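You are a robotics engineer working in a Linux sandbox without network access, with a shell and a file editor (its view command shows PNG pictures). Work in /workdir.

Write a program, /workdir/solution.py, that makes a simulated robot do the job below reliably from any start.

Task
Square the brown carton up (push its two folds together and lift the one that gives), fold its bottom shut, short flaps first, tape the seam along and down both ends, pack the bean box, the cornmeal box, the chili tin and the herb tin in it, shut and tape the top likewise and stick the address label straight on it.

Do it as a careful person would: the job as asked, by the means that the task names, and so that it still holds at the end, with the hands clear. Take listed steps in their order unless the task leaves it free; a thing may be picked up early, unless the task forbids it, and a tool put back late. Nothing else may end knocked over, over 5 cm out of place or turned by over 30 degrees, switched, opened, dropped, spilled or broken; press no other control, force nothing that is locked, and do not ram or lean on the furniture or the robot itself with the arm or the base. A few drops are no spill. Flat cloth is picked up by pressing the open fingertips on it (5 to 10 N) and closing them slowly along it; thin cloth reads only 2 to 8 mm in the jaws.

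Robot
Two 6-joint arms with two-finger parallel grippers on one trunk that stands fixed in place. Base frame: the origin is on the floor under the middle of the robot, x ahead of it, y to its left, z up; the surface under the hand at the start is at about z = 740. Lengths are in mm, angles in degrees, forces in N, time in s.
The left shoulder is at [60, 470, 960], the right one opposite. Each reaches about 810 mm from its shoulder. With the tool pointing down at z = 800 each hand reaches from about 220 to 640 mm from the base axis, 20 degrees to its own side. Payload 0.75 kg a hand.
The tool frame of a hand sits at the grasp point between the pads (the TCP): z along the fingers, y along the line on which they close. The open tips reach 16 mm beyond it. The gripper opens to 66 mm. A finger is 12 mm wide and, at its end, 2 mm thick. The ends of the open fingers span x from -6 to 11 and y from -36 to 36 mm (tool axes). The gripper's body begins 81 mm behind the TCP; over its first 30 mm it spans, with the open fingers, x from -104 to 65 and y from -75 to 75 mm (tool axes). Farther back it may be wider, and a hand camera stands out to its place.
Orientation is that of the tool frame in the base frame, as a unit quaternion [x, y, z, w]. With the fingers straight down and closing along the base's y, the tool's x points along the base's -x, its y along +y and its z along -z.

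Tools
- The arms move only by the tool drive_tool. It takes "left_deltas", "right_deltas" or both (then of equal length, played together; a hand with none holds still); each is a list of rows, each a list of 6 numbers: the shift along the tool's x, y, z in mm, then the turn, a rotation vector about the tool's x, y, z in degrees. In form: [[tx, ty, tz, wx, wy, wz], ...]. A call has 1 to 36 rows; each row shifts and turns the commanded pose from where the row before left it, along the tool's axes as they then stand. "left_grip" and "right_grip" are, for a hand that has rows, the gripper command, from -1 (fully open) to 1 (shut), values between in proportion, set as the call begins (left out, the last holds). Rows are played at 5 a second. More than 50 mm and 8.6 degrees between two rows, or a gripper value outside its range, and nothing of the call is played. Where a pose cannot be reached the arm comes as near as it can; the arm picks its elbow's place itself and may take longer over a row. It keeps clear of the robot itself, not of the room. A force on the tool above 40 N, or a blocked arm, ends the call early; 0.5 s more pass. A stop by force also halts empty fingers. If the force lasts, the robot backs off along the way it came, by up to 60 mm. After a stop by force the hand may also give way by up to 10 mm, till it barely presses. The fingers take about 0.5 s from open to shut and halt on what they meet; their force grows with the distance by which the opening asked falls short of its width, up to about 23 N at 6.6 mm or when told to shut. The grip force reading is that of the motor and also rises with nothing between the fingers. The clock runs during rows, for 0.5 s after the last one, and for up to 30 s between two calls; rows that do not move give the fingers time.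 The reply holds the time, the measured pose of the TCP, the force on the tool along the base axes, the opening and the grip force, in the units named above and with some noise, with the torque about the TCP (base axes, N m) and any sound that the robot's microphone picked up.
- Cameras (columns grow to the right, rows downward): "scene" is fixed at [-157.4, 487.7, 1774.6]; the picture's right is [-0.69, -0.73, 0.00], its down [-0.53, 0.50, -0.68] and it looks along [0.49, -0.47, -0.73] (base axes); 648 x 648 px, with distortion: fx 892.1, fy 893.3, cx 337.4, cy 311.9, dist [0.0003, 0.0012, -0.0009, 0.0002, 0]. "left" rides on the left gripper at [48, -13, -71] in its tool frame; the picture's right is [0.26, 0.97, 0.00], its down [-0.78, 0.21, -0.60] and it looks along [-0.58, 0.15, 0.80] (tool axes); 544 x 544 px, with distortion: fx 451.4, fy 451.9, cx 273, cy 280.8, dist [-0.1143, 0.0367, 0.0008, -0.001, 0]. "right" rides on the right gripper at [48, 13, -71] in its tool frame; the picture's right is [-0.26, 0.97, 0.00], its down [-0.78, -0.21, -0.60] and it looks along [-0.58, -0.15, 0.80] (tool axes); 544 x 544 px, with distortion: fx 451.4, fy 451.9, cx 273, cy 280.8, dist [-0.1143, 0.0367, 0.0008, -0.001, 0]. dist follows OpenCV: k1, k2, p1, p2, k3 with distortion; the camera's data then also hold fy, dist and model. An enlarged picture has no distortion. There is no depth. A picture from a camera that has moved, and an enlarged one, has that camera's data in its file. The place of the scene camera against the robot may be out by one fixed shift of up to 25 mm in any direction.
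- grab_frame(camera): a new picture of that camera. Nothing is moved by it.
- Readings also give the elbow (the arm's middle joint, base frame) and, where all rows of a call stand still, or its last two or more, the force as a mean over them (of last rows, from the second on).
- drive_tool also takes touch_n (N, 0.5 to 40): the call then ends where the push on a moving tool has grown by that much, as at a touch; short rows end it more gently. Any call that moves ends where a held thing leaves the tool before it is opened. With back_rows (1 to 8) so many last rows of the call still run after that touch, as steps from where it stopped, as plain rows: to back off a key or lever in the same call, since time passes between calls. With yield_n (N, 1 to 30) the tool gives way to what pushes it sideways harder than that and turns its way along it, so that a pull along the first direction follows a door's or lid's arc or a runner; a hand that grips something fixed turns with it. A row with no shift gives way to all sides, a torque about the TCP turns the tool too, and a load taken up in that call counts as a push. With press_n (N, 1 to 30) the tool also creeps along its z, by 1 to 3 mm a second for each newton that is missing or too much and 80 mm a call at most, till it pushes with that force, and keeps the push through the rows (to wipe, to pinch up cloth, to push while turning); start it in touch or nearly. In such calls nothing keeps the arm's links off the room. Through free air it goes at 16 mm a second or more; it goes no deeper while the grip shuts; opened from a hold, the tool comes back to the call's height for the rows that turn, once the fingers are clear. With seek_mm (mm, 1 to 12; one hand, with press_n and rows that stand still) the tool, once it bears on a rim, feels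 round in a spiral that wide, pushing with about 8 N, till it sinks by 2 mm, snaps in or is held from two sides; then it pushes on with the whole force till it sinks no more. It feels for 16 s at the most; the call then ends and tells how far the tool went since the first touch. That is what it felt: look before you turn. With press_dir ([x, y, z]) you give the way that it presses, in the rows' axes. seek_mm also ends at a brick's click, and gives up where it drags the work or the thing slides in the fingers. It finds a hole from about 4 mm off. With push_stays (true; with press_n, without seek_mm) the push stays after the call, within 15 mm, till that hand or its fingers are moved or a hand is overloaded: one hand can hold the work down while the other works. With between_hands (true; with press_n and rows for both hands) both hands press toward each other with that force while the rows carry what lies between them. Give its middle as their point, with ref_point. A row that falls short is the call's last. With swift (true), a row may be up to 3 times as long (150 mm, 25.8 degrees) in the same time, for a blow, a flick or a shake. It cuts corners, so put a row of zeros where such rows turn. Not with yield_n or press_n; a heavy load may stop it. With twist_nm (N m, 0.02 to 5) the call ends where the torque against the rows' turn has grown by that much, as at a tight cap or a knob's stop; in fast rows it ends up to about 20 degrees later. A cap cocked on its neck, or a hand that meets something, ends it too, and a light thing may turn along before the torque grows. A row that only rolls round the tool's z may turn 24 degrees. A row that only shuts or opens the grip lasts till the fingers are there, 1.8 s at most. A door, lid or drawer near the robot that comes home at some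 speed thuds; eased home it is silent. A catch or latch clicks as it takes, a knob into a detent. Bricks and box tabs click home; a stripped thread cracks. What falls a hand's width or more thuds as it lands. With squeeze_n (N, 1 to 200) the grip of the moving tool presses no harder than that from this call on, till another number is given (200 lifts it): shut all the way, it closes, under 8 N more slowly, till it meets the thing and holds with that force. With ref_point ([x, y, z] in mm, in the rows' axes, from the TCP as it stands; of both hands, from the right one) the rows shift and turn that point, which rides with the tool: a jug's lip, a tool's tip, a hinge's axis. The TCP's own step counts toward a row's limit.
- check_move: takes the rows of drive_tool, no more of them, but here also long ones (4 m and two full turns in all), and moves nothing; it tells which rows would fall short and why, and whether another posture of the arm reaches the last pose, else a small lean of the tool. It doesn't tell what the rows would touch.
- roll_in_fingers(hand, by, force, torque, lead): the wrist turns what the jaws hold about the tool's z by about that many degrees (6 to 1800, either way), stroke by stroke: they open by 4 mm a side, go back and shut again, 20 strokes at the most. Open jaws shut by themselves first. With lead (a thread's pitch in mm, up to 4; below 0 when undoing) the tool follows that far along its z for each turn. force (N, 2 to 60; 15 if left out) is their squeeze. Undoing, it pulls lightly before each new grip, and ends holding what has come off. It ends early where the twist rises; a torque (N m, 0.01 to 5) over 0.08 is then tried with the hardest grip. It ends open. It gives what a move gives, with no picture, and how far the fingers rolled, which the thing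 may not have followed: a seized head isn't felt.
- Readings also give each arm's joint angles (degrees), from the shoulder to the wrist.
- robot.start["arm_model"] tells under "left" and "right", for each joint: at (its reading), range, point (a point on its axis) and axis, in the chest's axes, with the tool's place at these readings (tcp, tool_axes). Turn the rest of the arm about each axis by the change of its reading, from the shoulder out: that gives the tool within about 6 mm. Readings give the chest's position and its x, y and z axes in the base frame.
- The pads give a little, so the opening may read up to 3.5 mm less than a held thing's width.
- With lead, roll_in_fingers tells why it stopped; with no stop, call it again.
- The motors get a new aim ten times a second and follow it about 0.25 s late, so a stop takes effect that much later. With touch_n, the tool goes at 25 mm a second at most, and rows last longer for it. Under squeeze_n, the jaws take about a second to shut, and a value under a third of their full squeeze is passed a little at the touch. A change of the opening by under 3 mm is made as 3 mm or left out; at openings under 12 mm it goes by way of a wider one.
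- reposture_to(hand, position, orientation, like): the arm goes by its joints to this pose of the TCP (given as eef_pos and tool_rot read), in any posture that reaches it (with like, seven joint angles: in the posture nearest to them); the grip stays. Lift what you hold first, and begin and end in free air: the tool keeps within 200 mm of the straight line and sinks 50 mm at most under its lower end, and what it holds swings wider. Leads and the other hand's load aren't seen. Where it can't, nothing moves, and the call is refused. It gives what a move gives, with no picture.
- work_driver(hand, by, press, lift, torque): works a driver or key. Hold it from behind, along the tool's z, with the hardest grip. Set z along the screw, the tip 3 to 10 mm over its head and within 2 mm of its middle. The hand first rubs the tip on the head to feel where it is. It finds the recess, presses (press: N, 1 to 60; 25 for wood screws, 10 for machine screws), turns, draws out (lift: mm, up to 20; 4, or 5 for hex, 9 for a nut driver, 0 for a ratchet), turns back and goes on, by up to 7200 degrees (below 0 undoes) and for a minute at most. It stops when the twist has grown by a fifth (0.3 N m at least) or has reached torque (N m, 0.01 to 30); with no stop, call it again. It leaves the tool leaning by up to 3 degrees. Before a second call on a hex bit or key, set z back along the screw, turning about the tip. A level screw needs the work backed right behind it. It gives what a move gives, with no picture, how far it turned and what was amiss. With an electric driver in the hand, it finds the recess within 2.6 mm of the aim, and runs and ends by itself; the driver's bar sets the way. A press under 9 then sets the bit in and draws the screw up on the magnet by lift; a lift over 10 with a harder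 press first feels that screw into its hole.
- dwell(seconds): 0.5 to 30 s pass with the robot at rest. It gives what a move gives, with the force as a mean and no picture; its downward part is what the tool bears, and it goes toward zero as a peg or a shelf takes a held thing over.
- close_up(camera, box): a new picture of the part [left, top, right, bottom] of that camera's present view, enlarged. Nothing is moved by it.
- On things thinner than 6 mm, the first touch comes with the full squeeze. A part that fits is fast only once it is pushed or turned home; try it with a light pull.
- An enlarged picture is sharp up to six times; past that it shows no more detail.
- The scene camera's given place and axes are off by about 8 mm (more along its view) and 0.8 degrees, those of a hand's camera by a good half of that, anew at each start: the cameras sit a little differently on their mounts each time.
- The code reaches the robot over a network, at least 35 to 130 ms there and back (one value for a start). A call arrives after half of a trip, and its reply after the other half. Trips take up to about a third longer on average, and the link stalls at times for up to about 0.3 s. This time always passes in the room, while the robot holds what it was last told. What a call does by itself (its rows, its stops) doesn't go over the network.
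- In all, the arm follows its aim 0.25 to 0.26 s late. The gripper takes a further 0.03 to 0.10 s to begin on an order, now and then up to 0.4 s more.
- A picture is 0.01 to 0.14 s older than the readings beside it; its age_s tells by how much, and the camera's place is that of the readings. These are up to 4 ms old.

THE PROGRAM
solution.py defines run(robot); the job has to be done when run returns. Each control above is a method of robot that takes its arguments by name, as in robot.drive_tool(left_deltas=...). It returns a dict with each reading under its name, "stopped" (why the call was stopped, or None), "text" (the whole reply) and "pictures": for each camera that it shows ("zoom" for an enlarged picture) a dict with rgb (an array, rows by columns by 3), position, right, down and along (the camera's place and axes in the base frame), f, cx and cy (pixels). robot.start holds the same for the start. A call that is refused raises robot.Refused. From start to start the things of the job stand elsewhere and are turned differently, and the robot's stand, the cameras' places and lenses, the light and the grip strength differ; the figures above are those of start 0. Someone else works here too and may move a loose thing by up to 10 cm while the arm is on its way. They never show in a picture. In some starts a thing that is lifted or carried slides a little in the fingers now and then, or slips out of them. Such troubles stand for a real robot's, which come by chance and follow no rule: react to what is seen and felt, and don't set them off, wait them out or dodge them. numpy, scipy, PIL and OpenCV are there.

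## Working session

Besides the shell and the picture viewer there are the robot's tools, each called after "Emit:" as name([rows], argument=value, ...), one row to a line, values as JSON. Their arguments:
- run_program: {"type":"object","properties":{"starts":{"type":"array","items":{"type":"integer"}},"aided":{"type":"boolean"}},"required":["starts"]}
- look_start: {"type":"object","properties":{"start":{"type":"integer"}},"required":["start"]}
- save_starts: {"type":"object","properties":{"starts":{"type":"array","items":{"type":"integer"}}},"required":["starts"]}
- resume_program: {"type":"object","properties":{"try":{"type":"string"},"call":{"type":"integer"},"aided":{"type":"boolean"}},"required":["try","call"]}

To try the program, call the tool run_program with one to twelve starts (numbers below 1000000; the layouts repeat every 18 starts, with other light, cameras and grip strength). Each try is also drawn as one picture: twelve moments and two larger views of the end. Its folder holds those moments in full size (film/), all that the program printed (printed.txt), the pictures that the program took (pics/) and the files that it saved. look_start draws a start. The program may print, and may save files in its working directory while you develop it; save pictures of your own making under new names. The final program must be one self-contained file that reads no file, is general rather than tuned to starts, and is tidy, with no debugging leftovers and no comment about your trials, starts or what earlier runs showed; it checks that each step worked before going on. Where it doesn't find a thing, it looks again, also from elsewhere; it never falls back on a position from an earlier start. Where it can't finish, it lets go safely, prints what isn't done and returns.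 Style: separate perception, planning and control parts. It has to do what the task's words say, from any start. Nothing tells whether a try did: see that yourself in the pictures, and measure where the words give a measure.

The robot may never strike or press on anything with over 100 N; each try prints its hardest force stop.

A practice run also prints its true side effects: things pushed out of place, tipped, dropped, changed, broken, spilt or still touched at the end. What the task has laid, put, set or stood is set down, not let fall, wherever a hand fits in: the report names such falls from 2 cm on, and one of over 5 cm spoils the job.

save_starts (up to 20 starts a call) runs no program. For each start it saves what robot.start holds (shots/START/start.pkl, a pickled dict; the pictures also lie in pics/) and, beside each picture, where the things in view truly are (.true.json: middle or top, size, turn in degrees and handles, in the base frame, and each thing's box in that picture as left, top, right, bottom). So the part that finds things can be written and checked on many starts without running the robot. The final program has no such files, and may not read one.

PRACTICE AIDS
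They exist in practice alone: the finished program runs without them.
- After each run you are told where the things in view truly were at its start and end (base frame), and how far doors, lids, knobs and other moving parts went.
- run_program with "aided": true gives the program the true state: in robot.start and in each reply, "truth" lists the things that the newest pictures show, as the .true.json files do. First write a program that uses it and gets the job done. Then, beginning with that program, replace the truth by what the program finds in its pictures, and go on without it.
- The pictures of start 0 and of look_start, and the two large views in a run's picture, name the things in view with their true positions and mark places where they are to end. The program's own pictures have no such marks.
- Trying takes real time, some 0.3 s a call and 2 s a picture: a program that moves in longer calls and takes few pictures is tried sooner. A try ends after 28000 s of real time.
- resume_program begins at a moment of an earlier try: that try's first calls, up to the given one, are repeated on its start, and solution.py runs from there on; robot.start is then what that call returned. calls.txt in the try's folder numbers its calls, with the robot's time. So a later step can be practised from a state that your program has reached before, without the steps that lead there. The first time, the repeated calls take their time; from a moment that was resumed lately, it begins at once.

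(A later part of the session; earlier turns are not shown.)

```bash
cd /workdir; ls; wc -l parts/*.py; cat parts/50_routes.py
```

```text
build
dev
last
parts
pics
py
runs
shots
solution.py
start0
sum
    18 parts/00_head.py
   135 parts/10_geometry.py
   109 parts/20_arm.py
   156 parts/30_things.py
   183 parts/40_views.py
   183 parts/45_finding.py
    75 parts/50_routes.py
   174 parts/55_moves.py
   114 parts/57_choices.py
   200 parts/60_control.py
   194 parts/65_skills.py
   552 parts/70_job.py
    19 parts/80_run.py
  2112 total
# ======================================================================================================================
# Planning: room for the arms
# ======================================================================================================================

class Space:
    """The free room of one arm among blocks and beside the other arm."""

    MARGIN = 22.0

    def __init__(self, arm, blocks, other=None, opening=None):
        self.arm, self.blocks = arm, blocks
        self.tool = arm.tool_balls(opening)
        self.other = None if other is None else other.chain.balls(other.q, other.tool_balls())

    def clearances(self, postures):
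        centres, radii = self.arm.chain.balls(postures, self.tool)
        room = np.min([block.distance(centres) for block in self.blocks], 0)
        if self.other is not None:
            others, sizes = self.other[0][0], self.other[1]
            squares = np.sum(centres ** 2, -1)[..., None] + np.sum(others ** 2, -1) - 2 * centres @ others.T
            room = np.minimum(room, (np.sqrt(np.maximum(squares, 0)) - sizes - 8).min(-1))
        return (room - radii).min(-1)

    def rate(self, poses, enough=MARGIN):
        """How well a run of tool poses can be done: the least of clearance and joint slack, capped at enough."""
        postures = [self.arm.chain.solve(pose) for pose in poses]
        least = min(map(slack, postures))
        if least < 0 or np.abs(np.diff(postures, axis=0)).max(initial=0) > 130:
            return -1000.0
        reach = min(200 - q[2] for q in postures), min(q[2] - 22 for q in postures)
        return min(enough, 3 * least, 3 * min(reach), self.clearances(postures).min())

    def route(self, goal):
        """Postures to go through, by the joints, from the arm's aim to a goal posture."""
        start, chain = self.arm.q, self.arm.chain
        ends = self.clearances([start, goal])
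        nodes = [start, goal]
        for q, rise, back in itertools.product((start, goal), (0, 40, 110, 200), (0, 60)):
            nodes.append(chain.solve(chain.pose(q).ahead(-back).moved(Z * rise)) if rise or back else None)
        chance = np.random.default_rng(0)
        for _ in range(4):
            for share in chance.random(25):
                nodes.append(start + share * (goal - start) + chance.normal(size=6) * (22, 18, 18, 30, 22, 35) - 18 * np.eye(6)[1])
            nodes = nodes[:2] + [q for q in nodes[2:] if slack(q) > 2 and q[4] > 0]
            way = self.search(np.array(nodes), ends)
            if way is not None:
                return way
        raise Trouble(f"no free way for the {self.arm.hand} arm")

    def search(self, nodes, ends):
        """The shortest chain of free legs from the first node to the second, testing legs only as they are needed."""
        weights = vec(8, 8, 7, 3, 3.5, 1.5)
        lengths = norm((nodes[:, None] - nodes) * weights)

        def free(postures):
            away = norm((postures[:, None] - nodes[:2]) * weights)
            return self.clearances(postures) >= np.minimum(self.MARGIN, (ends - 2 + 0.08 * away).min(1))

        usable = free(nodes)
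        costs, passed = (lengths + 60) * np.outer(usable, usable), set()
        for _ in range(150):
            total, before = dijkstra(costs, indices=1, return_predecessors=True)
            if not np.isfinite(total[0]):
                return None
            way = [0]
            while way[-1] != 1:
                way.append(before[way[-1]])
            for a, b in zip(way, way[1:]):
                if (a, b) not in passed and not free(np.linspace(nodes[a], nodes[b], int(lengths[a, b] / 16) + 2)).all():
                    costs[a, b] = costs[b, a] = 0
                    break
                passed.add((a, b))
            else:
                return list(nodes[way[1:]])
        return None
```

```bash
cd /workdir; cat parts/20_arm.py parts/30_things.py; cat dev/ck.py dev/stage.py
```

```text
# ======================================================================================================================
# Models: the arms
# ======================================================================================================================

HANDS = ("left", "right")
SIDE = {"left": 1, "right": -1}
OTHER = {"left": "right", "right": "left"}
JOINT_RANGE = np.array([[-175, 175], [-104, 70], [2, 178], [-175, 175], [-105, 126], [-175, 175]], float)
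FULL_OPENING, GRASP_OPENING = 66.0, 62.0
FINGERTIP = vec(2.5, 0, 16)
FINGER_SLOPE = 0.293


class Chain:
    """Kinematics of one arm. Joint angles are the six that move, from the shoulder to the wrist."""

    UPPER, FORE, TOOL, CRANK = 305.9, 300.0, 200.0, 11.3

    def __init__(self, hand):
        self.sense = -SIDE[hand]
        self.shoulder = vec(60, 470 * SIDE[hand], 960)

    def links(self, q):
        """Elbow, wrist, tool point, tool axes and joint axes, for one posture or an array of them."""
        q = np.moveaxis(np.asarray(q, float), -1, 0)
        base = rot(Z, self.sense * q[0])
        fore = base @ rot(Y, q[1] + q[2] - 90)
        bent = fore @ rot(X, self.sense * q[3]) @ rot(Y, q[4])
        tool = bent @ rot(X, self.sense * q[5]) @ rot(Y, 90)
        elbow = self.shoulder + (base @ rot(Y, q[1] + self.CRANK))[..., 2] * self.UPPER
        wrist = elbow + fore[..., 0] * self.FORE
        spins = [self.sense * base[..., 2], base[..., 1], base[..., 1],
                 self.sense * fore[..., 0], bent[..., 1], self.sense * bent[..., 0]]
        return elbow, wrist, wrist + tool[..., 2] * self.TOOL, tool, spins

    def pose(self, q):
        return Pose(*self.links(q)[2:4])

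    def solve(self, pose, bend=1):
        """The elbow-up posture for a tool pose with the wrist bent one way; None out of reach."""
        span = pose.p - pose.z * self.TOOL - self.shoulder
        length = norm(span)
        if not 60 < length < self.UPPER + self.FORE - 1:
            return None
        slant = np.degrees(np.arccos(span[2] / length))
        upper, fore = (np.degrees(np.arccos((a * a + length ** 2 - b * b) / (2 * a * length)))
                       for a, b in ((self.UPPER, self.FORE), (self.FORE, self.UPPER)))
        m = (rot(Z, heading(span)) @ rot(Y, slant + fore - 90)).T @ pose.R @ rot(Y, -90)
        wrist = np.degrees([self.sense * np.arctan2(bend * m[1, 0], -bend * m[2, 0]),
                            bend * np.arccos(np.clip(m[0, 0], -1, 1)),
                            self.sense * np.arctan2(bend * m[0, 1], bend * m[0, 2])])
        return vec(self.sense * heading(span), slant - upper - self.CRANK, upper + fore + self.CRANK, *wrist)

    def torques(self, q, force, point):
        """Joint torques (N m) of a force on the hand."""
        elbow, wrist, _, _, spins = self.links(q)
        pivots = np.array([self.shoulder, self.shoulder, elbow, wrist, wrist, wrist])
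        return np.sum(np.cross(point - pivots, force) * spins, 1) / 1000

    def turn_over(self, first, last, point):
        """Postures from one bend of the wrist to the other that keep a point of the tool on a straight line."""
        ends, postures = [self.pose(q) @ point for q in (first, last)], [first]
        for share in np.linspace(0, 1, 13)[1:]:
            q = postures[-1] + (last - first) / 12
            for _ in range(4):
                now = self.pose(q) @ point
                slopes = 1000 * np.array([self.torques(q, way, now)[:3] for way in (X, Y, Z)])
                q[:3] += np.degrees(np.linalg.solve(slopes, ends[0] + share * (ends[1] - ends[0]) - now))
            postures.append(q)
        return postures[1:]

    def own_weight(self, q):
        """Joint torques (N m) of the arm's own weight."""
        elbow, wrist, point, tool, _ = self.links(q)
        masses = ((7.8, self.shoulder + 0.68 * (elbow - self.shoulder), 2), (7.2, elbow + 0.7 * (wrist - elbow), 3),
                  (7.4, point + tool @ vec(-10, 0, -115), 6))
        return sum(self.torques(q, -weight * Z, at) * (np.arange(6) < joints) for weight, at, joints in masses)

    def balls(self, q, tool_balls):
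        """Centres (postures, balls, 3) and radii of balls that cover the arm and what rides on the tool."""
        elbow, wrist, point, tool, _ = self.links(np.atleast_2d(q))
        centres = [self.shoulder + share * (elbow - self.shoulder) for share in (0.55, 0.8, 1.0)]
        centres += [elbow + share * (wrist - elbow) for share in np.linspace(0.15, 1, 7)]
        riding = point[:, None] + tool_balls[:, :3] @ tool.transpose(0, 2, 1)
        return np.concatenate([np.stack(centres, 1), riding], 1), np.r_[[48] * 3, [40] * 7, tool_balls[:, 3]]


def slack(q):
    """Degrees to the nearest joint limit, or to the straight wrist where the arm loses a freedom."""
    if q is None:
        return -np.inf
    return min((q - JOINT_RANGE[:, 0]).min(), (JOINT_RANGE[:, 1] - q).min(), abs(q[4]) - 6, q[2] - 20)


def gripper_balls(hand, opening):
    """Rows of centre and radius, in tool axes, that cover the gripper."""
    finger = [(2.5 + side * x, y, z, radius) for side in (-1, 1) for x, y, z, radius in
              ((3, 2, 12, 4), (5, 3, 3, 6), (7, 5, -9, 8), (10, 8, -24, 10), (13, 11, -42, 13), (8, 10, -61, 13))]
    balls = [(x, side * (y + opening / 2), z, radius) for x, y, z, radius in finger for side in (-1, 1)]
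    balls += [(0, y, -81, 17) for y in np.linspace(-60, 60, 7)]
    balls += [(48, -13 * SIDE[hand], -80, 19), (30, -8 * SIDE[hand], -92, 18), (-82, 0, -117, 28), (-48, 0, -125, 20),
              (-5, 0, -112, 33), (-5, 0, -148, 35)]
    return np.array(balls, float)


def camera_mount(hand):
    """The nominal frame of a hand's camera in tool axes."""
    side = SIDE[hand]
    return Pose((48, -13 * side, -71), axes((-0.58, 0.15 * side, 0.80), x=(0.26 * side, 0.97, 0)))
# ======================================================================================================================
# Models: the things
# ======================================================================================================================

TABLE = 740.0
BASE = Pose()
TABLE_BLOCK, PLATFORM = Box(BASE, (150, -1200, 0), (1200, 1200, TABLE)), Box(BASE, (-500, -700, 0), (185, 700, 830))
COLUMNS = [Box(Pose(Chain(hand).shoulder), (-55, -55, -130), (55, 55, 60)) for hand in HANDS]

FAR, LEFT, NEAR, RIGHT, TOP = range(5)
CARD, HALF_LENGTH, HALF_WIDTH, WALL, FLAP = 3.5, 110.0, 75.0, 101.0, 75.5
# Tape is heard to come off the gun once for each stretch of about this length. It goes so far down each end.
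TAPE_STRETCH, END_TAPE = 18.3, 50.0


class Carton:
    """The carton as panels. Its frame sits amid the rim that is worked on, z out of that end and x along the seam.

    corner is the angle between the walls (90 when square); upper and lower are the flaps' angles at that end and at
    the other one, 0 in line with their walls and 90 shut.
    """

    def __init__(self, pose, corner=90.0, upper=(0, 0, 0, 0), lower=(0, 0, 0, 0)):
        self.pose, self.corner, self.upper, self.lower = pose, corner, vec(*upper), vec(*lower)

    @classmethod
    def lying(cls, spot, corner):
        """On a long wall, whose middle and long edge the level frame spot gives, its bottom flaps toward -x."""
        middle = vec(-WALL / 2, -HALF_WIDTH * cosd(corner), CARD + HALF_WIDTH * sind(corner))
        return cls(spot @ Pose(middle, axes(-X, x=Y)), corner)

    @classmethod
    def standing(cls, spot, corner, upper, upright):
        """On its shut bottom, or else on its top flaps, over the level frame spot."""
        height = WALL + (CARD / 2 if upright else FLAP)
        return cls(spot @ Pose(Z * height), corner, upper, [90 * upright] * 4)

    def wall(self, side):
        """The frame amid a wall's upper hinge: y along it, x outward. Also the wall's half length and its inset."""
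        across = vec(cosd(self.corner), sind(self.corner), 0)
        out, middle, half, inset = ((np.cross(across, Z), X * HALF_LENGTH, HALF_WIDTH, CARD) if side in (FAR, NEAR)
                                    else (Y, across * HALF_WIDTH, HALF_LENGTH, 0))
        sign = 1 if side in (FAR, LEFT) else -1
        return self.pose @ Pose(sign * (middle + out * CARD / 2) - Z * inset, axes(Z, x=sign * out)), half, inset

    def hinge(self, side):
        return self.wall(side)[0]

    def flap(self, side, angle=None):
        frame, half, inset = self.wall(side)
        turn = Pose(R=rot(Y, -(self.upper[side] if angle is None else angle)))
        half -= 3 if inset else 1
        return Box(frame @ turn, (-CARD / 2, -half, 0), (CARD / 2, half, FLAP))

    def body(self):
        """The walls, and the lower flaps with them."""
        panels = []
        for side in range(4):
            frame, half, inset = self.wall(side)
            depth = WALL - 2 * inset
            panels.append(Box(frame, (-CARD / 2, -half, -depth), (CARD / 2, half, 0)))
            half -= 3 if inset else 1
            panels.append(Box(frame @ Pose(-Z * depth, rot(Y, self.lower[side])), (-CARD / 2, -half, -FLAP),
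                              (CARD / 2, half, 0)))
        return panels

    def blocks(self, without=()):
        return self.body() + [self.flap(side) for side in range(4) if side not in without]

    def solids(self):
        return [block.corners() for block in self.blocks()]

    def stretches(self, face):
        """Frames amid each stretch of tape on a face, x out of the face and y across the tape."""
        if face == TOP:
            middles = np.arange(TAPE_STRETCH / 2 - HALF_LENGTH, HALF_LENGTH, TAPE_STRETCH)
            return [self.pose @ Pose((along, 0, CARD / 2), axes(X, x=Z)) for along in middles]
        return [self.hinge(face) @ Pose((CARD / 2, 0, CARD - END_TAPE * share)) for share in (1 / 6, 1 / 2, 5 / 6)]

    def with_flaps(self, angles):
        """The same carton with the upper flaps of a dict at other angles."""
        return Carton(self.pose, self.corner, [angles.get(side, self.upper[side]) for side in range(4)], self.lower)


def rectangle(x, y, z, middle=(0, 0)):
    """Points round a level rectangle of these half sides."""
    along, across = np.arange(-x, x, 1.0), np.arange(-y, y, 1.0)
    sides = [(t, y) for t in along] + [(-t, -y) for t in along] + [(x, -t) for t in across] + [(-x, t) for t in across]
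    return np.c_[np.add(sides, middle), np.full(len(sides), z)]


def circle(radius, z, middle=(0, 0), count=90):
    angles = np.linspace(0, 360, count, endpoint=False)
    return np.c_[middle[0] + radius * cosd(angles), middle[1] + radius * sind(angles), np.full(count, z)]


# A kind of loose thing, in a level frame on the table: blocks that hold it, the marks of its top (tint, weight,
# points), the turn after which it looks the same, the cell that it is sought with and the least score of a find.
Kind = namedtuple("Kind", "blocks marks period cell least")
GOODS_HEIGHT, GOODS_WIDTH, LABEL_HEIGHT, GUN_HEIGHT = 40.0, 50.0, 75.5, 29.0


def goods_kind(hue, length):
    """A box or, as long as it is wide, a tin: a white top in a coloured frame."""
    def ring(inset):
        if length == GOODS_WIDTH:
            return circle(GOODS_WIDTH / 2 - inset, GOODS_HEIGHT)
        return rectangle(length / 2 - inset, GOODS_WIDTH / 2 - inset, GOODS_HEIGHT)

    marks = [(hue, 1, ring(1.5)), (hue, -0.8, ring(5.5)), ("bright", 0.6, ring(5.5)), ("bright", -0.6, ring(1.5))]
    block = (-length / 2, -GOODS_WIDTH / 2, 0), (length / 2, GOODS_WIDTH / 2, GOODS_HEIGHT)
    return Kind([block], marks, 0 if length == GOODS_WIDTH else 180, 2.5, 0.55)


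GOODS = {"bean box": goods_kind("blue", 105), "cornmeal box": goods_kind("yellow", 105),
         "chili tin": goods_kind("red", 50), "herb tin": goods_kind("green", 50)}

# The label on its feeder: the frame lies under the label's middle, x from its free end toward the feeder.
LABEL = Kind([((-36, -61, 0), (87, 61, LABEL_HEIGHT)), ((-57, -38, LABEL_HEIGHT - 4), (0, 38, LABEL_HEIGHT))],
             [("bright", 1, rectangle(55, 36, LABEL_HEIGHT)), ("bright", -0.7, rectangle(59, 40, LABEL_HEIGHT)),
              ("bright", -0.6, rectangle(46, 49, LABEL_HEIGHT, (26, 0))[46 + 46:])], 360, 3.0, 0.2)

STUCK_LABEL = Kind([], [("bright", 1, rectangle(55, 36, 0)), ("bright", -1, rectangle(60, 41, 0))], 180, 3.0, 0.12)

# The tape gun on its side: the frame lies under the roller, x from the handle toward the roller, y toward the roll.
HANDLE, HANDLE_WIDTH, ROLL = (-230, 32.6), 22.0, (-108.5, 58)
GUN = Kind([((-295, 21, 13), (-165, 44, 45)), ((-165, 3, 0), (-53, 113, 58)), ((-60, -12, 0), (12, 45, 58))],
           [("red", 1, rectangle(62, 8, 45, HANDLE)), ("red", -0.5, rectangle(68, 14, 45, HANDLE)),
            ("red", 1, circle(33, 56, ROLL)), ("red", -1, circle(41, 56, ROLL))], 360, 4.0, 0.6)

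# The flat carton, in the frame of Carton.lying.
FLAT = Kind([((-126, -262, 0), (126, 112, 12))],
            [("brown", 1, rectangle(120, 180, 8, (0, -75))), ("brown", -1, rectangle(133, 192, 8, (0, -75)))], 180, 6.0, 0.4)


KINDS = {**GOODS, "label": LABEL, "tape gun": GUN, "flat carton": FLAT}

# Until the table has been seen, all of it counts as laden, and its far side as walled off.
UNSEEN = [Box(BASE, (150, -1200, 0), (1200, 1200, 835)), Box(Pose((570, 0, TABLE), rot(Y, 12)), (0, -900, 0), (300, 900, 340))]


def blocks_of(kind, spot):
    return [Box(spot, low, high) for low, high in kind.blocks]


class Scene:
    """What is known of the room: fixed blocks, the spot of each loose thing on the table, and the opened carton."""

    def __init__(self):
        self.fixed, self.spots, self.carton, self.bare = UNSEEN, {}, None, None

    def blocks(self, without=()):
        """All that is in the way, but for the named things; "table" and "carton" may be named too."""
        blocks = [PLATFORM, *COLUMNS] + self.fixed + ([] if "table" in without else [TABLE_BLOCK])
        blocks += [block for name, spot in self.spots.items() if name not in without for block in blocks_of(KINDS[name], spot)]
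        return blocks if self.carton is None or "carton" in without else blocks + self.carton.blocks()
from h import *
def load(f):
    J=Job.__new__(Job)
    with open(f,'rb') as fh: pickle.load(fh); n,name,d,truth=pickle.load(fh)
    J.__dict__.update(d); return J,truth
"""runs stages of the Job with checkpoints; resumes by matching robot.start"""
from h import *
import glob,re
_fit=sol.fit_outline
def _logged(*a,**k):
    r=_fit(*a,**k); log('   fit',r[0],'+-',r[1],round(r[2],2)); return r
sol.fit_outline=_logged
def checkpoint(P,J,name):
    H=J.hands; r,rep=H.robot,H.reply; H.robot=None; H.reply={a:b for a,b in rep.items() if a not in('pictures','text')}
    with open(f'ck_{P.calls:04d}_{name}.pkl','wb') as f: pickle.dump((H.reply['time'],H.reply['left_joint angles']+H.reply['right_joint angles']),f); pickle.dump((P.calls,name,J.__dict__,P.truth),f)
    H.robot,H.reply=r,rep; log(f'== CK {P.calls} before {name} t={rep["time"]}')
def begin(robot):
    s=os.getcwd().split('_start')[-1]; st=robot.start
    P=Proxy(robot); J=Job(P); name=None
    if st['time']>0:
        best=None
        for f in sorted(glob.glob(f'/workdir/runs/*_start{s}/ck_*.pkl')):
            with open(f,'rb') as fh: t,q=pickle.load(fh)
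            e=abs(t-st['time'])+np.abs(vec(*q)-(st['left_joint angles']+st['right_joint angles'])).sum()
            if best is None or e<=best[0]: best=e,f
        with open(best[1],'rb') as fh: pickle.load(fh); P.calls,name,d,P.truth=pickle.load(fh)
        J.__dict__.update(d); J.hands.robot=P; J.hands.reply=st; log('resumed',best)
    P.hands=J.hands; P.scene=None
    f=f'/workdir/runs/scene_{s}.pkl'
    if 'scene' in (st.get('pictures') or {}) and st['time']==0: pickle.dump({a:b for a,b in st['pictures']['scene'].items()},open(f,'wb'))
    if os.path.exists(f): P.scene=dv.View(pickle.load(open(f,'rb')))
    return P,J,name
def report(P,J):
    K=J.scene.carton; f=J.scene.spots.get('flat carton')
    P.peek((K.pose.p-Z*40) if K else f.p-Y*60 if f else vec(400,-100,740),330); P.carton()
    if K: log('   est',K.pose.p,'yaw',round(K.pose.yaw,1),'corner',round(K.corner,1),K.upper)
    elif f: log('   est',f.p,round(f.yaw-90,1))
def stages(robot,names,until=None,loud=(),tape=None,init=None):
    P,J,first=begin(robot)
    if tape is not None:
        import tp; tp.watch(P,J,tape)
    if init: init(P,J)
    names=names[names.index(first) if first else 0:]
    for n in names:
        if n!=first and n!='survey': P.quiet=True; J.hands.call('dwell',seconds=0.5); checkpoint(P,J,n)
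        if n==until: break
        P.quiet=n not in loud
        try: getattr(J,n)() if isinstance(n,str) else n(P,J)
        except Trouble as e: log('TROUBLE',n,e,[f'{f.name}:{f.lineno}' for f in traceback.extract_tb(e.__traceback__)[1:]]); report(P,J); break
        report(P,J)
    else: P.quiet=True; J.hands.call('dwell',seconds=0.5); checkpoint(P,J,'end')
    return P,J

def whole(robot,until=None,loud=(),tape=False,init=None,start=None):
    """all STEPS, checkpoints named by number"""
    P,J,first=begin(robot); t0=time.time()
    if tape is not None:
        import tp; tp.watch(P,J,tape)
    if init: init(P,J)
    k0=int(first[:2]) if first else 0
    if start is not None: k0=start
    for k,(what,n) in list(enumerate(STEPS))[k0:]:
        if k!=k0: P.quiet=True; J.hands.call('dwell',seconds=0.5); checkpoint(P,J,f'{k:02d}{n}')
        if k==until: break
        P.quiet=n not in loud; P.step=k
        try: J.attempt(getattr(J,n)) if hasattr(J,'attempt') else getattr(J,n)()
        except Trouble as e:
            log('TROUBLE',n,e,[f'{f.name}:{f.lineno}' for f in traceback.extract_tb(e.__traceback__)[1:]]); report(P,J)
            if hasattr(J,'give_up'): J.give_up()
            break
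        report(P,J)
    else: log('ALL DONE',J.hands.reply['time'])
    log('real time',round(time.time()-t0),'cpu',round(time.process_time()))
    return P,J
```

```bash
cd /workdir; cat parts/60_control.py parts/65_skills.py
```

```text
# ======================================================================================================================
# Control
# ======================================================================================================================

Push = namedtuple("Push", "pose force point")
Load = namedtuple("Load", "name grasp balls weight centre")


class Stopped(Trouble):
    """The robot ended a move early."""


class Arm:
    """One arm: its calibration, where it is meant to be, and the command that gets its soft joints there."""

    GIVE = vec(0.77, 0.29, 0.29, 0.85, 0.45, 1.0)
    SAG = vec(0, 0.135, 0.16, 0.85, 0.55, 1.0)
    FRICTION = vec(0.2, 0.43, 0.44, 0.22, 0.1, 0.3)

    def __init__(self, hand):
        self.hand = hand
        self.nominal, self.chain = Chain(hand), Chain(hand)
        self.offsets, self.mount = np.zeros(6), Pose()
        self.q = self.command = self.load = None
        self.opening = FULL_OPENING
        self.strain, self.lead, self.trim = np.zeros((3, 6))
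        self.adrift = True

    @property
    def aim(self):
        return self.chain.pose(self.q)

    def tool_balls(self, opening=None):
        balls = gripper_balls(self.hand, self.opening if opening is None else opening)
        return balls if self.load is None else np.r_[balls, self.load.balls]

    def waypoint(self, goal, before):
        """Joint angles and the strain beyond them for a Pose, a Push or a posture."""
        if isinstance(goal, np.ndarray):
            return np.r_[goal, np.zeros(6)]
        q = self.chain.solve(goal.pose if isinstance(goal, Push) else goal, np.sign(before[4]))
        if slack(q) < -3:
            raise Trouble(f"a pose is out of the {self.hand} arm's reach")
        strain = self.GIVE * self.chain.torques(q, goal.force, goal.point) if isinstance(goal, Push) else np.zeros(6)
        return np.r_[q, strain]

    def between(self, first, last, straight, count):
        """Waypoints after the first up to the last, along a straight line of the tool or of the joints."""
        shares = np.arange(1, count + 1) / count
        points = first + shares[:, None] * (last - first)
        if straight:
            start, end = self.chain.pose(first[:6]), self.chain.pose(last[:6])
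            points[:, :6] = [self.waypoint(start.blend(end, share), first)[:6] for share in shares]
        return points

    def setting(self, q):
        """The joint command that holds a true posture against the weight of the arm and of its load."""
        sag = self.SAG * self.chain.own_weight(q)
        if self.load is not None:
            sag += self.GIVE * self.chain.torques(q, -self.load.weight * Z, self.chain.pose(q) @ self.load.centre)
        return q - self.offsets - sag + self.trim

    def order(self, point):
        """Takes a waypoint on as the aim; gives the pose to command, with a lead against the joints' friction."""
        self.lead = np.clip(self.lead + 4 * (point[:6] - self.q), np.minimum(self.lead, -self.FRICTION), np.maximum(self.lead, self.FRICTION))
        self.q, self.strain = point[:6], point[6:]
        return self.nominal.pose(self.setting(self.q) + self.strain + self.lead)

    def row_to(self, command):
        step = self.command.inv() @ command
        self.command = command
        return np.r_[step.p, rotvec(step.R)].tolist()


class Hands:
    """Moves both arms in calibrated coordinates and keeps the newest readings."""

    ROWS, ROW_SHIFT, ROW_TURN = 36, 48.0, 8.3

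    def __init__(self, robot):
        self.robot, self.reply = robot, robot.start
        self.arms = {hand: Arm(hand) for hand in HANDS}
        self.sounds = ""
        for hand in HANDS:
            self.adopt(hand)

    def joints_read(self, hand):
        return np.delete(vec(*self.reply[hand + "_joint angles"]), 2)

    def joints(self, hand):
        return self.joints_read(hand) + self.arms[hand].offsets

    def pose(self, hand):
        return self.arms[hand].chain.pose(self.joints(hand))

    def force(self, hand):
        return vec(*self.reply[hand + "_ft_force"])

    def opening(self, hand):
        return self.reply[hand + "_opening"]

    def heard(self, sound):
        return sound in str(self.reply.get("heard"))

    def call(self, tool, **arguments):
        try:
            self.reply = getattr(self.robot, tool)(**arguments)
        except self.robot.Refused as refusal:
            raise Trouble(f"{tool} was refused: {refusal}") from refusal
        self.sounds += str(self.reply.get("heard") or "") + " "
        return self.reply

    def adopt(self, hand):
        """Goes on from where the arm is read to be, when its command is not known."""
        arm = self.arms[hand]
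        arm.q, arm.command, arm.adrift = self.joints(hand), arm.nominal.pose(self.joints_read(hand)), True
        arm.strain, arm.lead, arm.trim = np.zeros((3, 6))

    def anchor(self, hand, q=None):
        """Goes by the joints to a posture in free air, which also makes the command known again."""
        arm = self.arms[hand]
        q = arm.q if q is None else q
        setting = arm.setting(q)
        command = arm.nominal.pose(setting)
        self.call("reposture_to", hand=hand, position=command.p.tolist(), like=np.insert(setting, 2, 0).tolist(),
                  orientation=Rotation.from_matrix(command.R).as_quat().tolist())
        arm.q, arm.command, arm.adrift = q, command, False
        arm.strain, arm.lead = np.zeros((2, 6))

    def move(self, goals, step=30.0, turn=6.0, hold=0, opening=None, **options):
        """Takes each named hand through its goals, both in step: straight to a Pose or Push, by joints to a posture.

        A row goes no farther than step and turn; hold adds still rows; opening gives hands a new opening at the start.
        """
        goals = {hand: way if isinstance(way, list) else [way] for hand, way in goals.items()}
        tracks = {hand: [np.r_[self.arms[hand].q, self.arms[hand].strain]] for hand in goals}
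        for leg in range(max(map(len, goals.values()))):
            legs, count = {}, 1
            for hand, way in goals.items():
                arm, goal, first = self.arms[hand], way[min(leg, len(way) - 1)], tracks[hand][-1]
                legs[hand] = first, arm.waypoint(goal, first), not isinstance(goal, np.ndarray)
                probe = np.r_[[first], arm.between(*legs[hand], 4)]
                poses = [arm.chain.pose(point[:6] + point[6:]) for point in probe]
                shift, angle = 4 * np.max([a.gap(b) for a, b in zip(poses, poses[1:])], 0)
                swing = 4 * np.abs(np.diff(probe[:, :6], axis=0)).max()
                count = max(count, int(np.ceil(max(shift / step, angle / turn, swing / 12) - 0.01)))
            for hand in goals:
                tracks[hand] += list(self.arms[hand].between(*legs[hand], count))
        for hand, track in tracks.items():
            if np.abs(np.diff(np.array(track)[:, :6], axis=0)).max() > 60:
                raise Trouble(f"the {hand} wrist would have to turn over on the way")
        self.play({hand: track[1:] + track[-1:] * hold for hand, track in tracks.items()}, opening or {}, options)

    def play(self, tracks, opening, options):
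        rows = {hand: [] for hand in tracks}
        for points in zip(*tracks.values()):
            orders = {hand: self.arms[hand].order(point) for hand, point in zip(tracks, points)}
            sizes = [vec(*self.arms[hand].command.gap(order)) / (self.ROW_SHIFT, self.ROW_TURN)
                     for hand, order in orders.items()]
            for parts in range(int(np.max(sizes)) + 1, 0, -1):
                for hand, order in orders.items():
                    rows[hand].append(self.arms[hand].row_to(self.arms[hand].command.blend(order, 1 / parts)))
        for hand, width in opening.items():
            self.arms[hand].opening = width
            options[hand + "_grip"] = 1 - 2 * width / FULL_OPENING
        for start in range(0, len(next(iter(rows.values()))), self.ROWS):
            reply = self.call("drive_tool", **{hand + "_deltas": rows[hand][start:start + self.ROWS] for hand in rows},
                              **options)
            why = reply["stopped"] or next((key for key in reply if "out of reach" in key), None)
            if why:
                for hand in tracks:
                    self.adopt(hand)
                raise Stopped(why)
        if "press_n" in options:
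            for hand in tracks:
                self.adopt(hand)

    def grip(self, hand, width, **options):
        """Opens or shuts a hand where it is; gives the opening reached."""
        arm = self.arms[hand]
        self.play({hand: [np.r_[arm.q, arm.strain]] * 4}, {hand: width}, options)
        return self.opening(hand)

    def withdraw(self, hand, shift):
        """Shifts a hand from where it is read to be."""
        self.move({hand: self.pose(hand).moved(shift)})

    def settle(self, *hands):
        """Takes out what the joints fall short by in free air; half of it counts as friction and half as a lasting error."""
        for _ in range(4):
            if all(self.pose(hand).gap(self.arms[hand].aim)[0] < 1.3 for hand in hands):
                return
            for hand in hands:
                arm = self.arms[hand]
                lack = arm.q - self.joints(hand)
                lack[np.abs(lack) < 0.08] = 0
                lead = np.sign(lack) * np.maximum(arm.lead * np.sign(lack), 0.6 * arm.FRICTION)
                arm.lead = np.clip(np.where(lack, lead, arm.lead) + 0.4 * lack, -1, 1)
                arm.trim = np.clip(arm.trim + 0.4 * lack, -0.6, 0.6)
            self.move({hand: self.arms[hand].q for hand in hands}, hold=1)
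# ======================================================================================================================
# Skills: perception, planning and control joined
# ======================================================================================================================

PARKED = vec(-10, -20, 120, 0, 60, 0)
OVERVIEWS = {"left": [(27, 8, 84, -20, 104, -48), (33, 16, 75, 14, 110, 20), (28, 42, 31, 26, 106, 81),
                      (46, 40, 36, 25, 109, 69), (42, 41, 37, 25, 86, 86)],
             "right": [(-37, 15, 73, 2, 113, -23), (-6, 16, 75, -3, 114, -22), (18, 21, 68, 8, 115, 5),
                       (56, 35, 45, -24, 110, -85)]}
# Postures that differ in every joint while the camera stays on the table.
CALIBRATION_POSTURES = {
    "left": [(-6, 32, 86, 66, 98, 57), (45, 45, 30, 27, 69, 43), (21, 38, 63, 47, 76, 130), (31, -26, 157, 131, 28, 24),
             (28, 40, 31, 4, 116, -94), (93, 36, 74, -66, 94, -107), (74, 50, 55, -91, 48, -119),
             (91, -2, 123, -70, 53, -147), (78, 62, 38, -75, 84, -18), (54, 24, 105, 165, 15, -103)],
    "right": [(27, 47, 65, 67, 76, 55), (39, 46, 30, 28, 103, 19), (75, 54, 48, -52, 101, 59), (76, 7, 148, -91, 80, 23),
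              (66, 58, 43, -76, 107, -62), (74, 15, 128, -100, 54, -158), (87, 48, 47, -57, 79, -160),
              (-30, 10, 127, 66, 63, -116), (-17, 19, 125, 79, 72, -83), (17, -25, 136, 86, 20, 47)]}
# Where each kind of thing is sought: the middle of a square and half its side.
SEARCH = {**dict.fromkeys(GOODS, (level(450, 100, TABLE), 330)), "label": (level(500, 120, TABLE), 220),
          "tape gun": (level(540, -580, TABLE), 240), "flat carton": (level(400, -160, TABLE), 250)}


class Worker:
    """Moves about the scene, looks at it and carries small things."""

    def __init__(self, robot):
        self.hands, self.scene = Hands(robot), Scene()
        self.arms = self.hands.arms
        self.casts = dict.fromkeys(HANDS, np.zeros(2))

    def space(self, hand, without=(), opening=None):
        return Space(self.arms[hand], self.scene.blocks(without), self.arms[OTHER[hand]], opening)

    def spaces(self, without=(), more=()):
        """The room of each arm while the other one is out of its way."""
        return {hand: Space(self.arms[hand], [*self.scene.blocks(without), *more], opening=GRASP_OPENING) for hand in HANDS}

    def travel(self, hand, goal, opening=None, without=()):
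        """Goes round all that is in the way to a tool pose or a posture."""
        arm = self.arms[hand]
        q = arm.chain.solve(goal) if isinstance(goal, Pose) else goal
        if slack(q) < -1:
            raise Trouble(f"a pose is out of the {hand} arm's reach")
        if arm.adrift:
            self.hands.anchor(hand)
        way, arm.trim = self.space(hand, without, opening).route(q), np.zeros(6)
        self.hands.move({hand: way}, step=40, turn=7.5, opening=None if opening is None else {hand: opening})

    def park(self, *hands):
        for hand in hands:
            if np.abs(self.arms[hand].q - PARKED).max() > 5:
                self.travel(hand, PARKED)

    def back_off(self, hand):
        """Draws a hand out of whatever it is at, the way that leaves it most room."""
        arm, pose = self.arms[hand], self.hands.pose(hand)
        space = self.space(hand, [arm.load.name] if arm.load else [])
        if space.clearances(self.hands.joints(hand))[0] < Space.MARGIN:
            ways = [[pose.ahead(-back * share).moved(Z * rise * share) for share in (0.3, 0.6, 1)]
                    for back, rise in ((70, 0), (50, 60), (0, 110))]
            postures = [[arm.chain.solve(step, np.sign(arm.q[4])) for step in way] for way in ways]
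            rooms = [space.clearances(way).sum() if min(map(slack, way)) > -3 else -np.inf for way in postures]
            self.hands.move({hand: ways[np.argmax(rooms)]}, step=12)

    def snap(self, hand):
        picture = self.hands.robot.grab_frame(camera=hand)["pictures"][hand]
        view = View(picture, hand, self.hands.joints_read(hand), self.hands.opening(hand))
        view.cast = self.casts[hand]
        view.place(self.hands.pose(hand), self.arms[hand].mount)
        other = self.arms[OTHER[hand]]
        centres, radii = other.chain.balls(self.hands.joints(other.hand), other.tool_balls())
        view.hide(centres[0], radii)
        return view

    def look(self, hand, target, azimuth, tilt, distance):
        """A view of a point from about one direction, in the handiest posture that has room."""
        arm, space, options = self.arms[hand], self.space(hand, opening=FULL_OPENING), []
        for cost, pose in gazes(hand, target, azimuth, tilt, distance):
            q = arm.chain.solve(pose)
            if slack(q) > 4:
                options.append((cost + norm((q - arm.q) * (1, 1, 1, 0.5, 0.5, 0.4)) / 4, q))
        for _, q in sorted(options, key=lambda option: option[0]):
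            if space.clearances(q)[0] > Space.MARGIN:
                self.travel(hand, q, FULL_OPENING)
                return self.snap(hand)
        raise Trouble(f"the {hand} hand has no room to look from")

    def tour(self, postures):
        """Views from each hand's postures, one hand after the other."""
        views = []
        for hand in HANDS:
            self.park(OTHER[hand])
            for q in postures[hand]:
                self.travel(hand, vec(*q), FULL_OPENING)
                views.append(self.snap(hand))
        return views

    def survey(self):
        """Calibrates arms and cameras on the marks of the scene, and finds all the things."""
        views = self.tour({hand: OVERVIEWS[hand] + CALIBRATION_POSTURES[hand] for hand in HANDS})
        self.park("right")
        errors, marks = calibrate(views)
        tops = marks[np.abs(marks[:, 2] - TABLE - GOODS_HEIGHT - 1) < 9, 2]
        rise = Z * (np.median(tops) - TABLE - GOODS_HEIGHT if len(tops) > 10 else 0)
        for hand, arm in self.arms.items():
            arm.q, arm.chain.shoulder = arm.q - arm.offsets + errors[hand][0], arm.nominal.shoulder - rise
            arm.offsets, arm.mount = errors[hand]
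            own = [view for view in views if view.hand == hand]
            self.casts[hand] = np.median([np.median(view.chroma()[view.open > 0], 0) for view in own], 0)
            for view in own:
                view.cast = self.casts[hand]
                view.place(arm.chain.pose(view.joints + arm.offsets), arm.mount)
        for name, kind in KINDS.items():
            self.scene.spots[name] = find(views, kind, *SEARCH[name]) or self.seek(name)
        self.scene.fixed, self.scene.bare = [find_leaflet(marks - rise)], bare_places(views, self.scene.spots["flat carton"])

    def seek(self, name):
        """Looks the table over for a thing."""
        for postures in (OVERVIEWS, CALIBRATION_POSTURES):
            spot = find(self.tour(postures), KINDS[name], *SEARCH[name])
            if spot is not None:
                return spot
        raise Trouble(f"the {name} is not to be seen")

    def relocate(self, hand, name):
        """Finds a thing again that is not where it was last seen."""
        last = self.scene.spots[name]
        view = self.look(hand, last.p, -45 * SIDE[hand], 12, 400)
        self.scene.spots[name] = find([view], KINDS[name], last, 170) or self.seek(name)

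    def verify(self, view, name):
        """Corrects a thing's spot from a near view; raises Trouble where it has been moved."""
        spot = find([view], KINDS[name], self.scene.spots[name], 15, 12)
        if spot is None:
            self.relocate(view.hand, name)
            raise Trouble(f"the {name} was not where it had been")
        self.scene.spots[name] = spot
        return spot

    def pick(self, hand, name, grasp, skew=BASE):
        """Lifts a box or tin off the table; grasp is the tool's pose in its frame once it is held."""
        self.travel(hand, hover(self.scene.spots[name] @ skew @ grasp), FULL_OPENING)
        pose = self.verify(self.snap(hand), name) @ skew @ grasp
        self.hands.move({hand: pose.ahead(-40)}, opening={hand: GRASP_OPENING})
        self.hands.settle(hand)
        self.hands.move({hand: pose}, step=12)
        self.hands.grip(hand, 0, squeeze_n=12)
        self.hands.move({hand: [pose.moved(Z * 15), pose.moved(Z * 70)]}, step=15)
        body = blocks_of(GOODS[name], grasp.inv())[0]
        self.arms[hand].load = Load(name, grasp, body.balls(), 1.2, body.pose.p)
        self.arms[hand].opening = GOODS_WIDTH
        self.check_hold(hand, name)

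    def check_hold(self, hand, name):
        if not -8 < self.hands.opening(hand) - (GOODS_WIDTH if name in GOODS else HANDLE_WIDTH) < 6:
            self.arms[hand].load = None
            self.hands.grip(hand, FULL_OPENING)
            self.relocate(hand, name)
            raise Trouble(f"the {name} is not in the hand")

    def set_down(self, hand, name, grasp, place):
        pose = place @ grasp
        self.travel(hand, pose.moved(Z * 70), without=[name])
        self.scene.spots[name] = place
        self.check_hold(hand, name)
        self.hands.move({hand: pose.moved(Z * 12)}, step=20)
        self.hands.move({hand: pose}, step=5)
        self.arms[hand].load = None
        self.hands.grip(hand, GRASP_OPENING)
        self.hands.move({hand: [pose.ahead(-40), hover(pose)]})

    def shift(self, name, places):
        """Takes a box or tin to one of the places; False if no hand can."""
        plan = plan_shift(self.spaces([name]), name, self.scene.spots[name], places)
        if plan is None:
            return False
        hand, skew, grasp, place = plan
        self.park(OTHER[hand])
        self.pick(hand, name, grasp, skew)
        self.set_down(hand, name, grasp, place)
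        return True

    def bring(self, name, space, grasps, room):
        """Takes a box or tin out of a room to where the arm of a space can get it, if need be by way of another place."""
        def places(arm_space, choice, blocks):
            return (place for place in free_places(self.scene, name, blocks) if best_grasp(arm_space, place, choice)[0] > 9)

        if self.shift(name, places(space, grasps, room)):
            return True
        left, plumb = self.spaces([name])["left"], goods_grasps(name, [0])
        flat = blocks_of(FLAT, self.scene.spots["flat carton"]) if "flat carton" in self.scene.spots else []
        return (best_grasp(left, self.scene.spots[name], plumb)[0] <= 6
                and self.shift(name, places(left, plumb, [Box(block.pose, -block.half - 25, block.half + 25) for block in flat]))
                and self.shift(name, places(space, grasps, room)))
```

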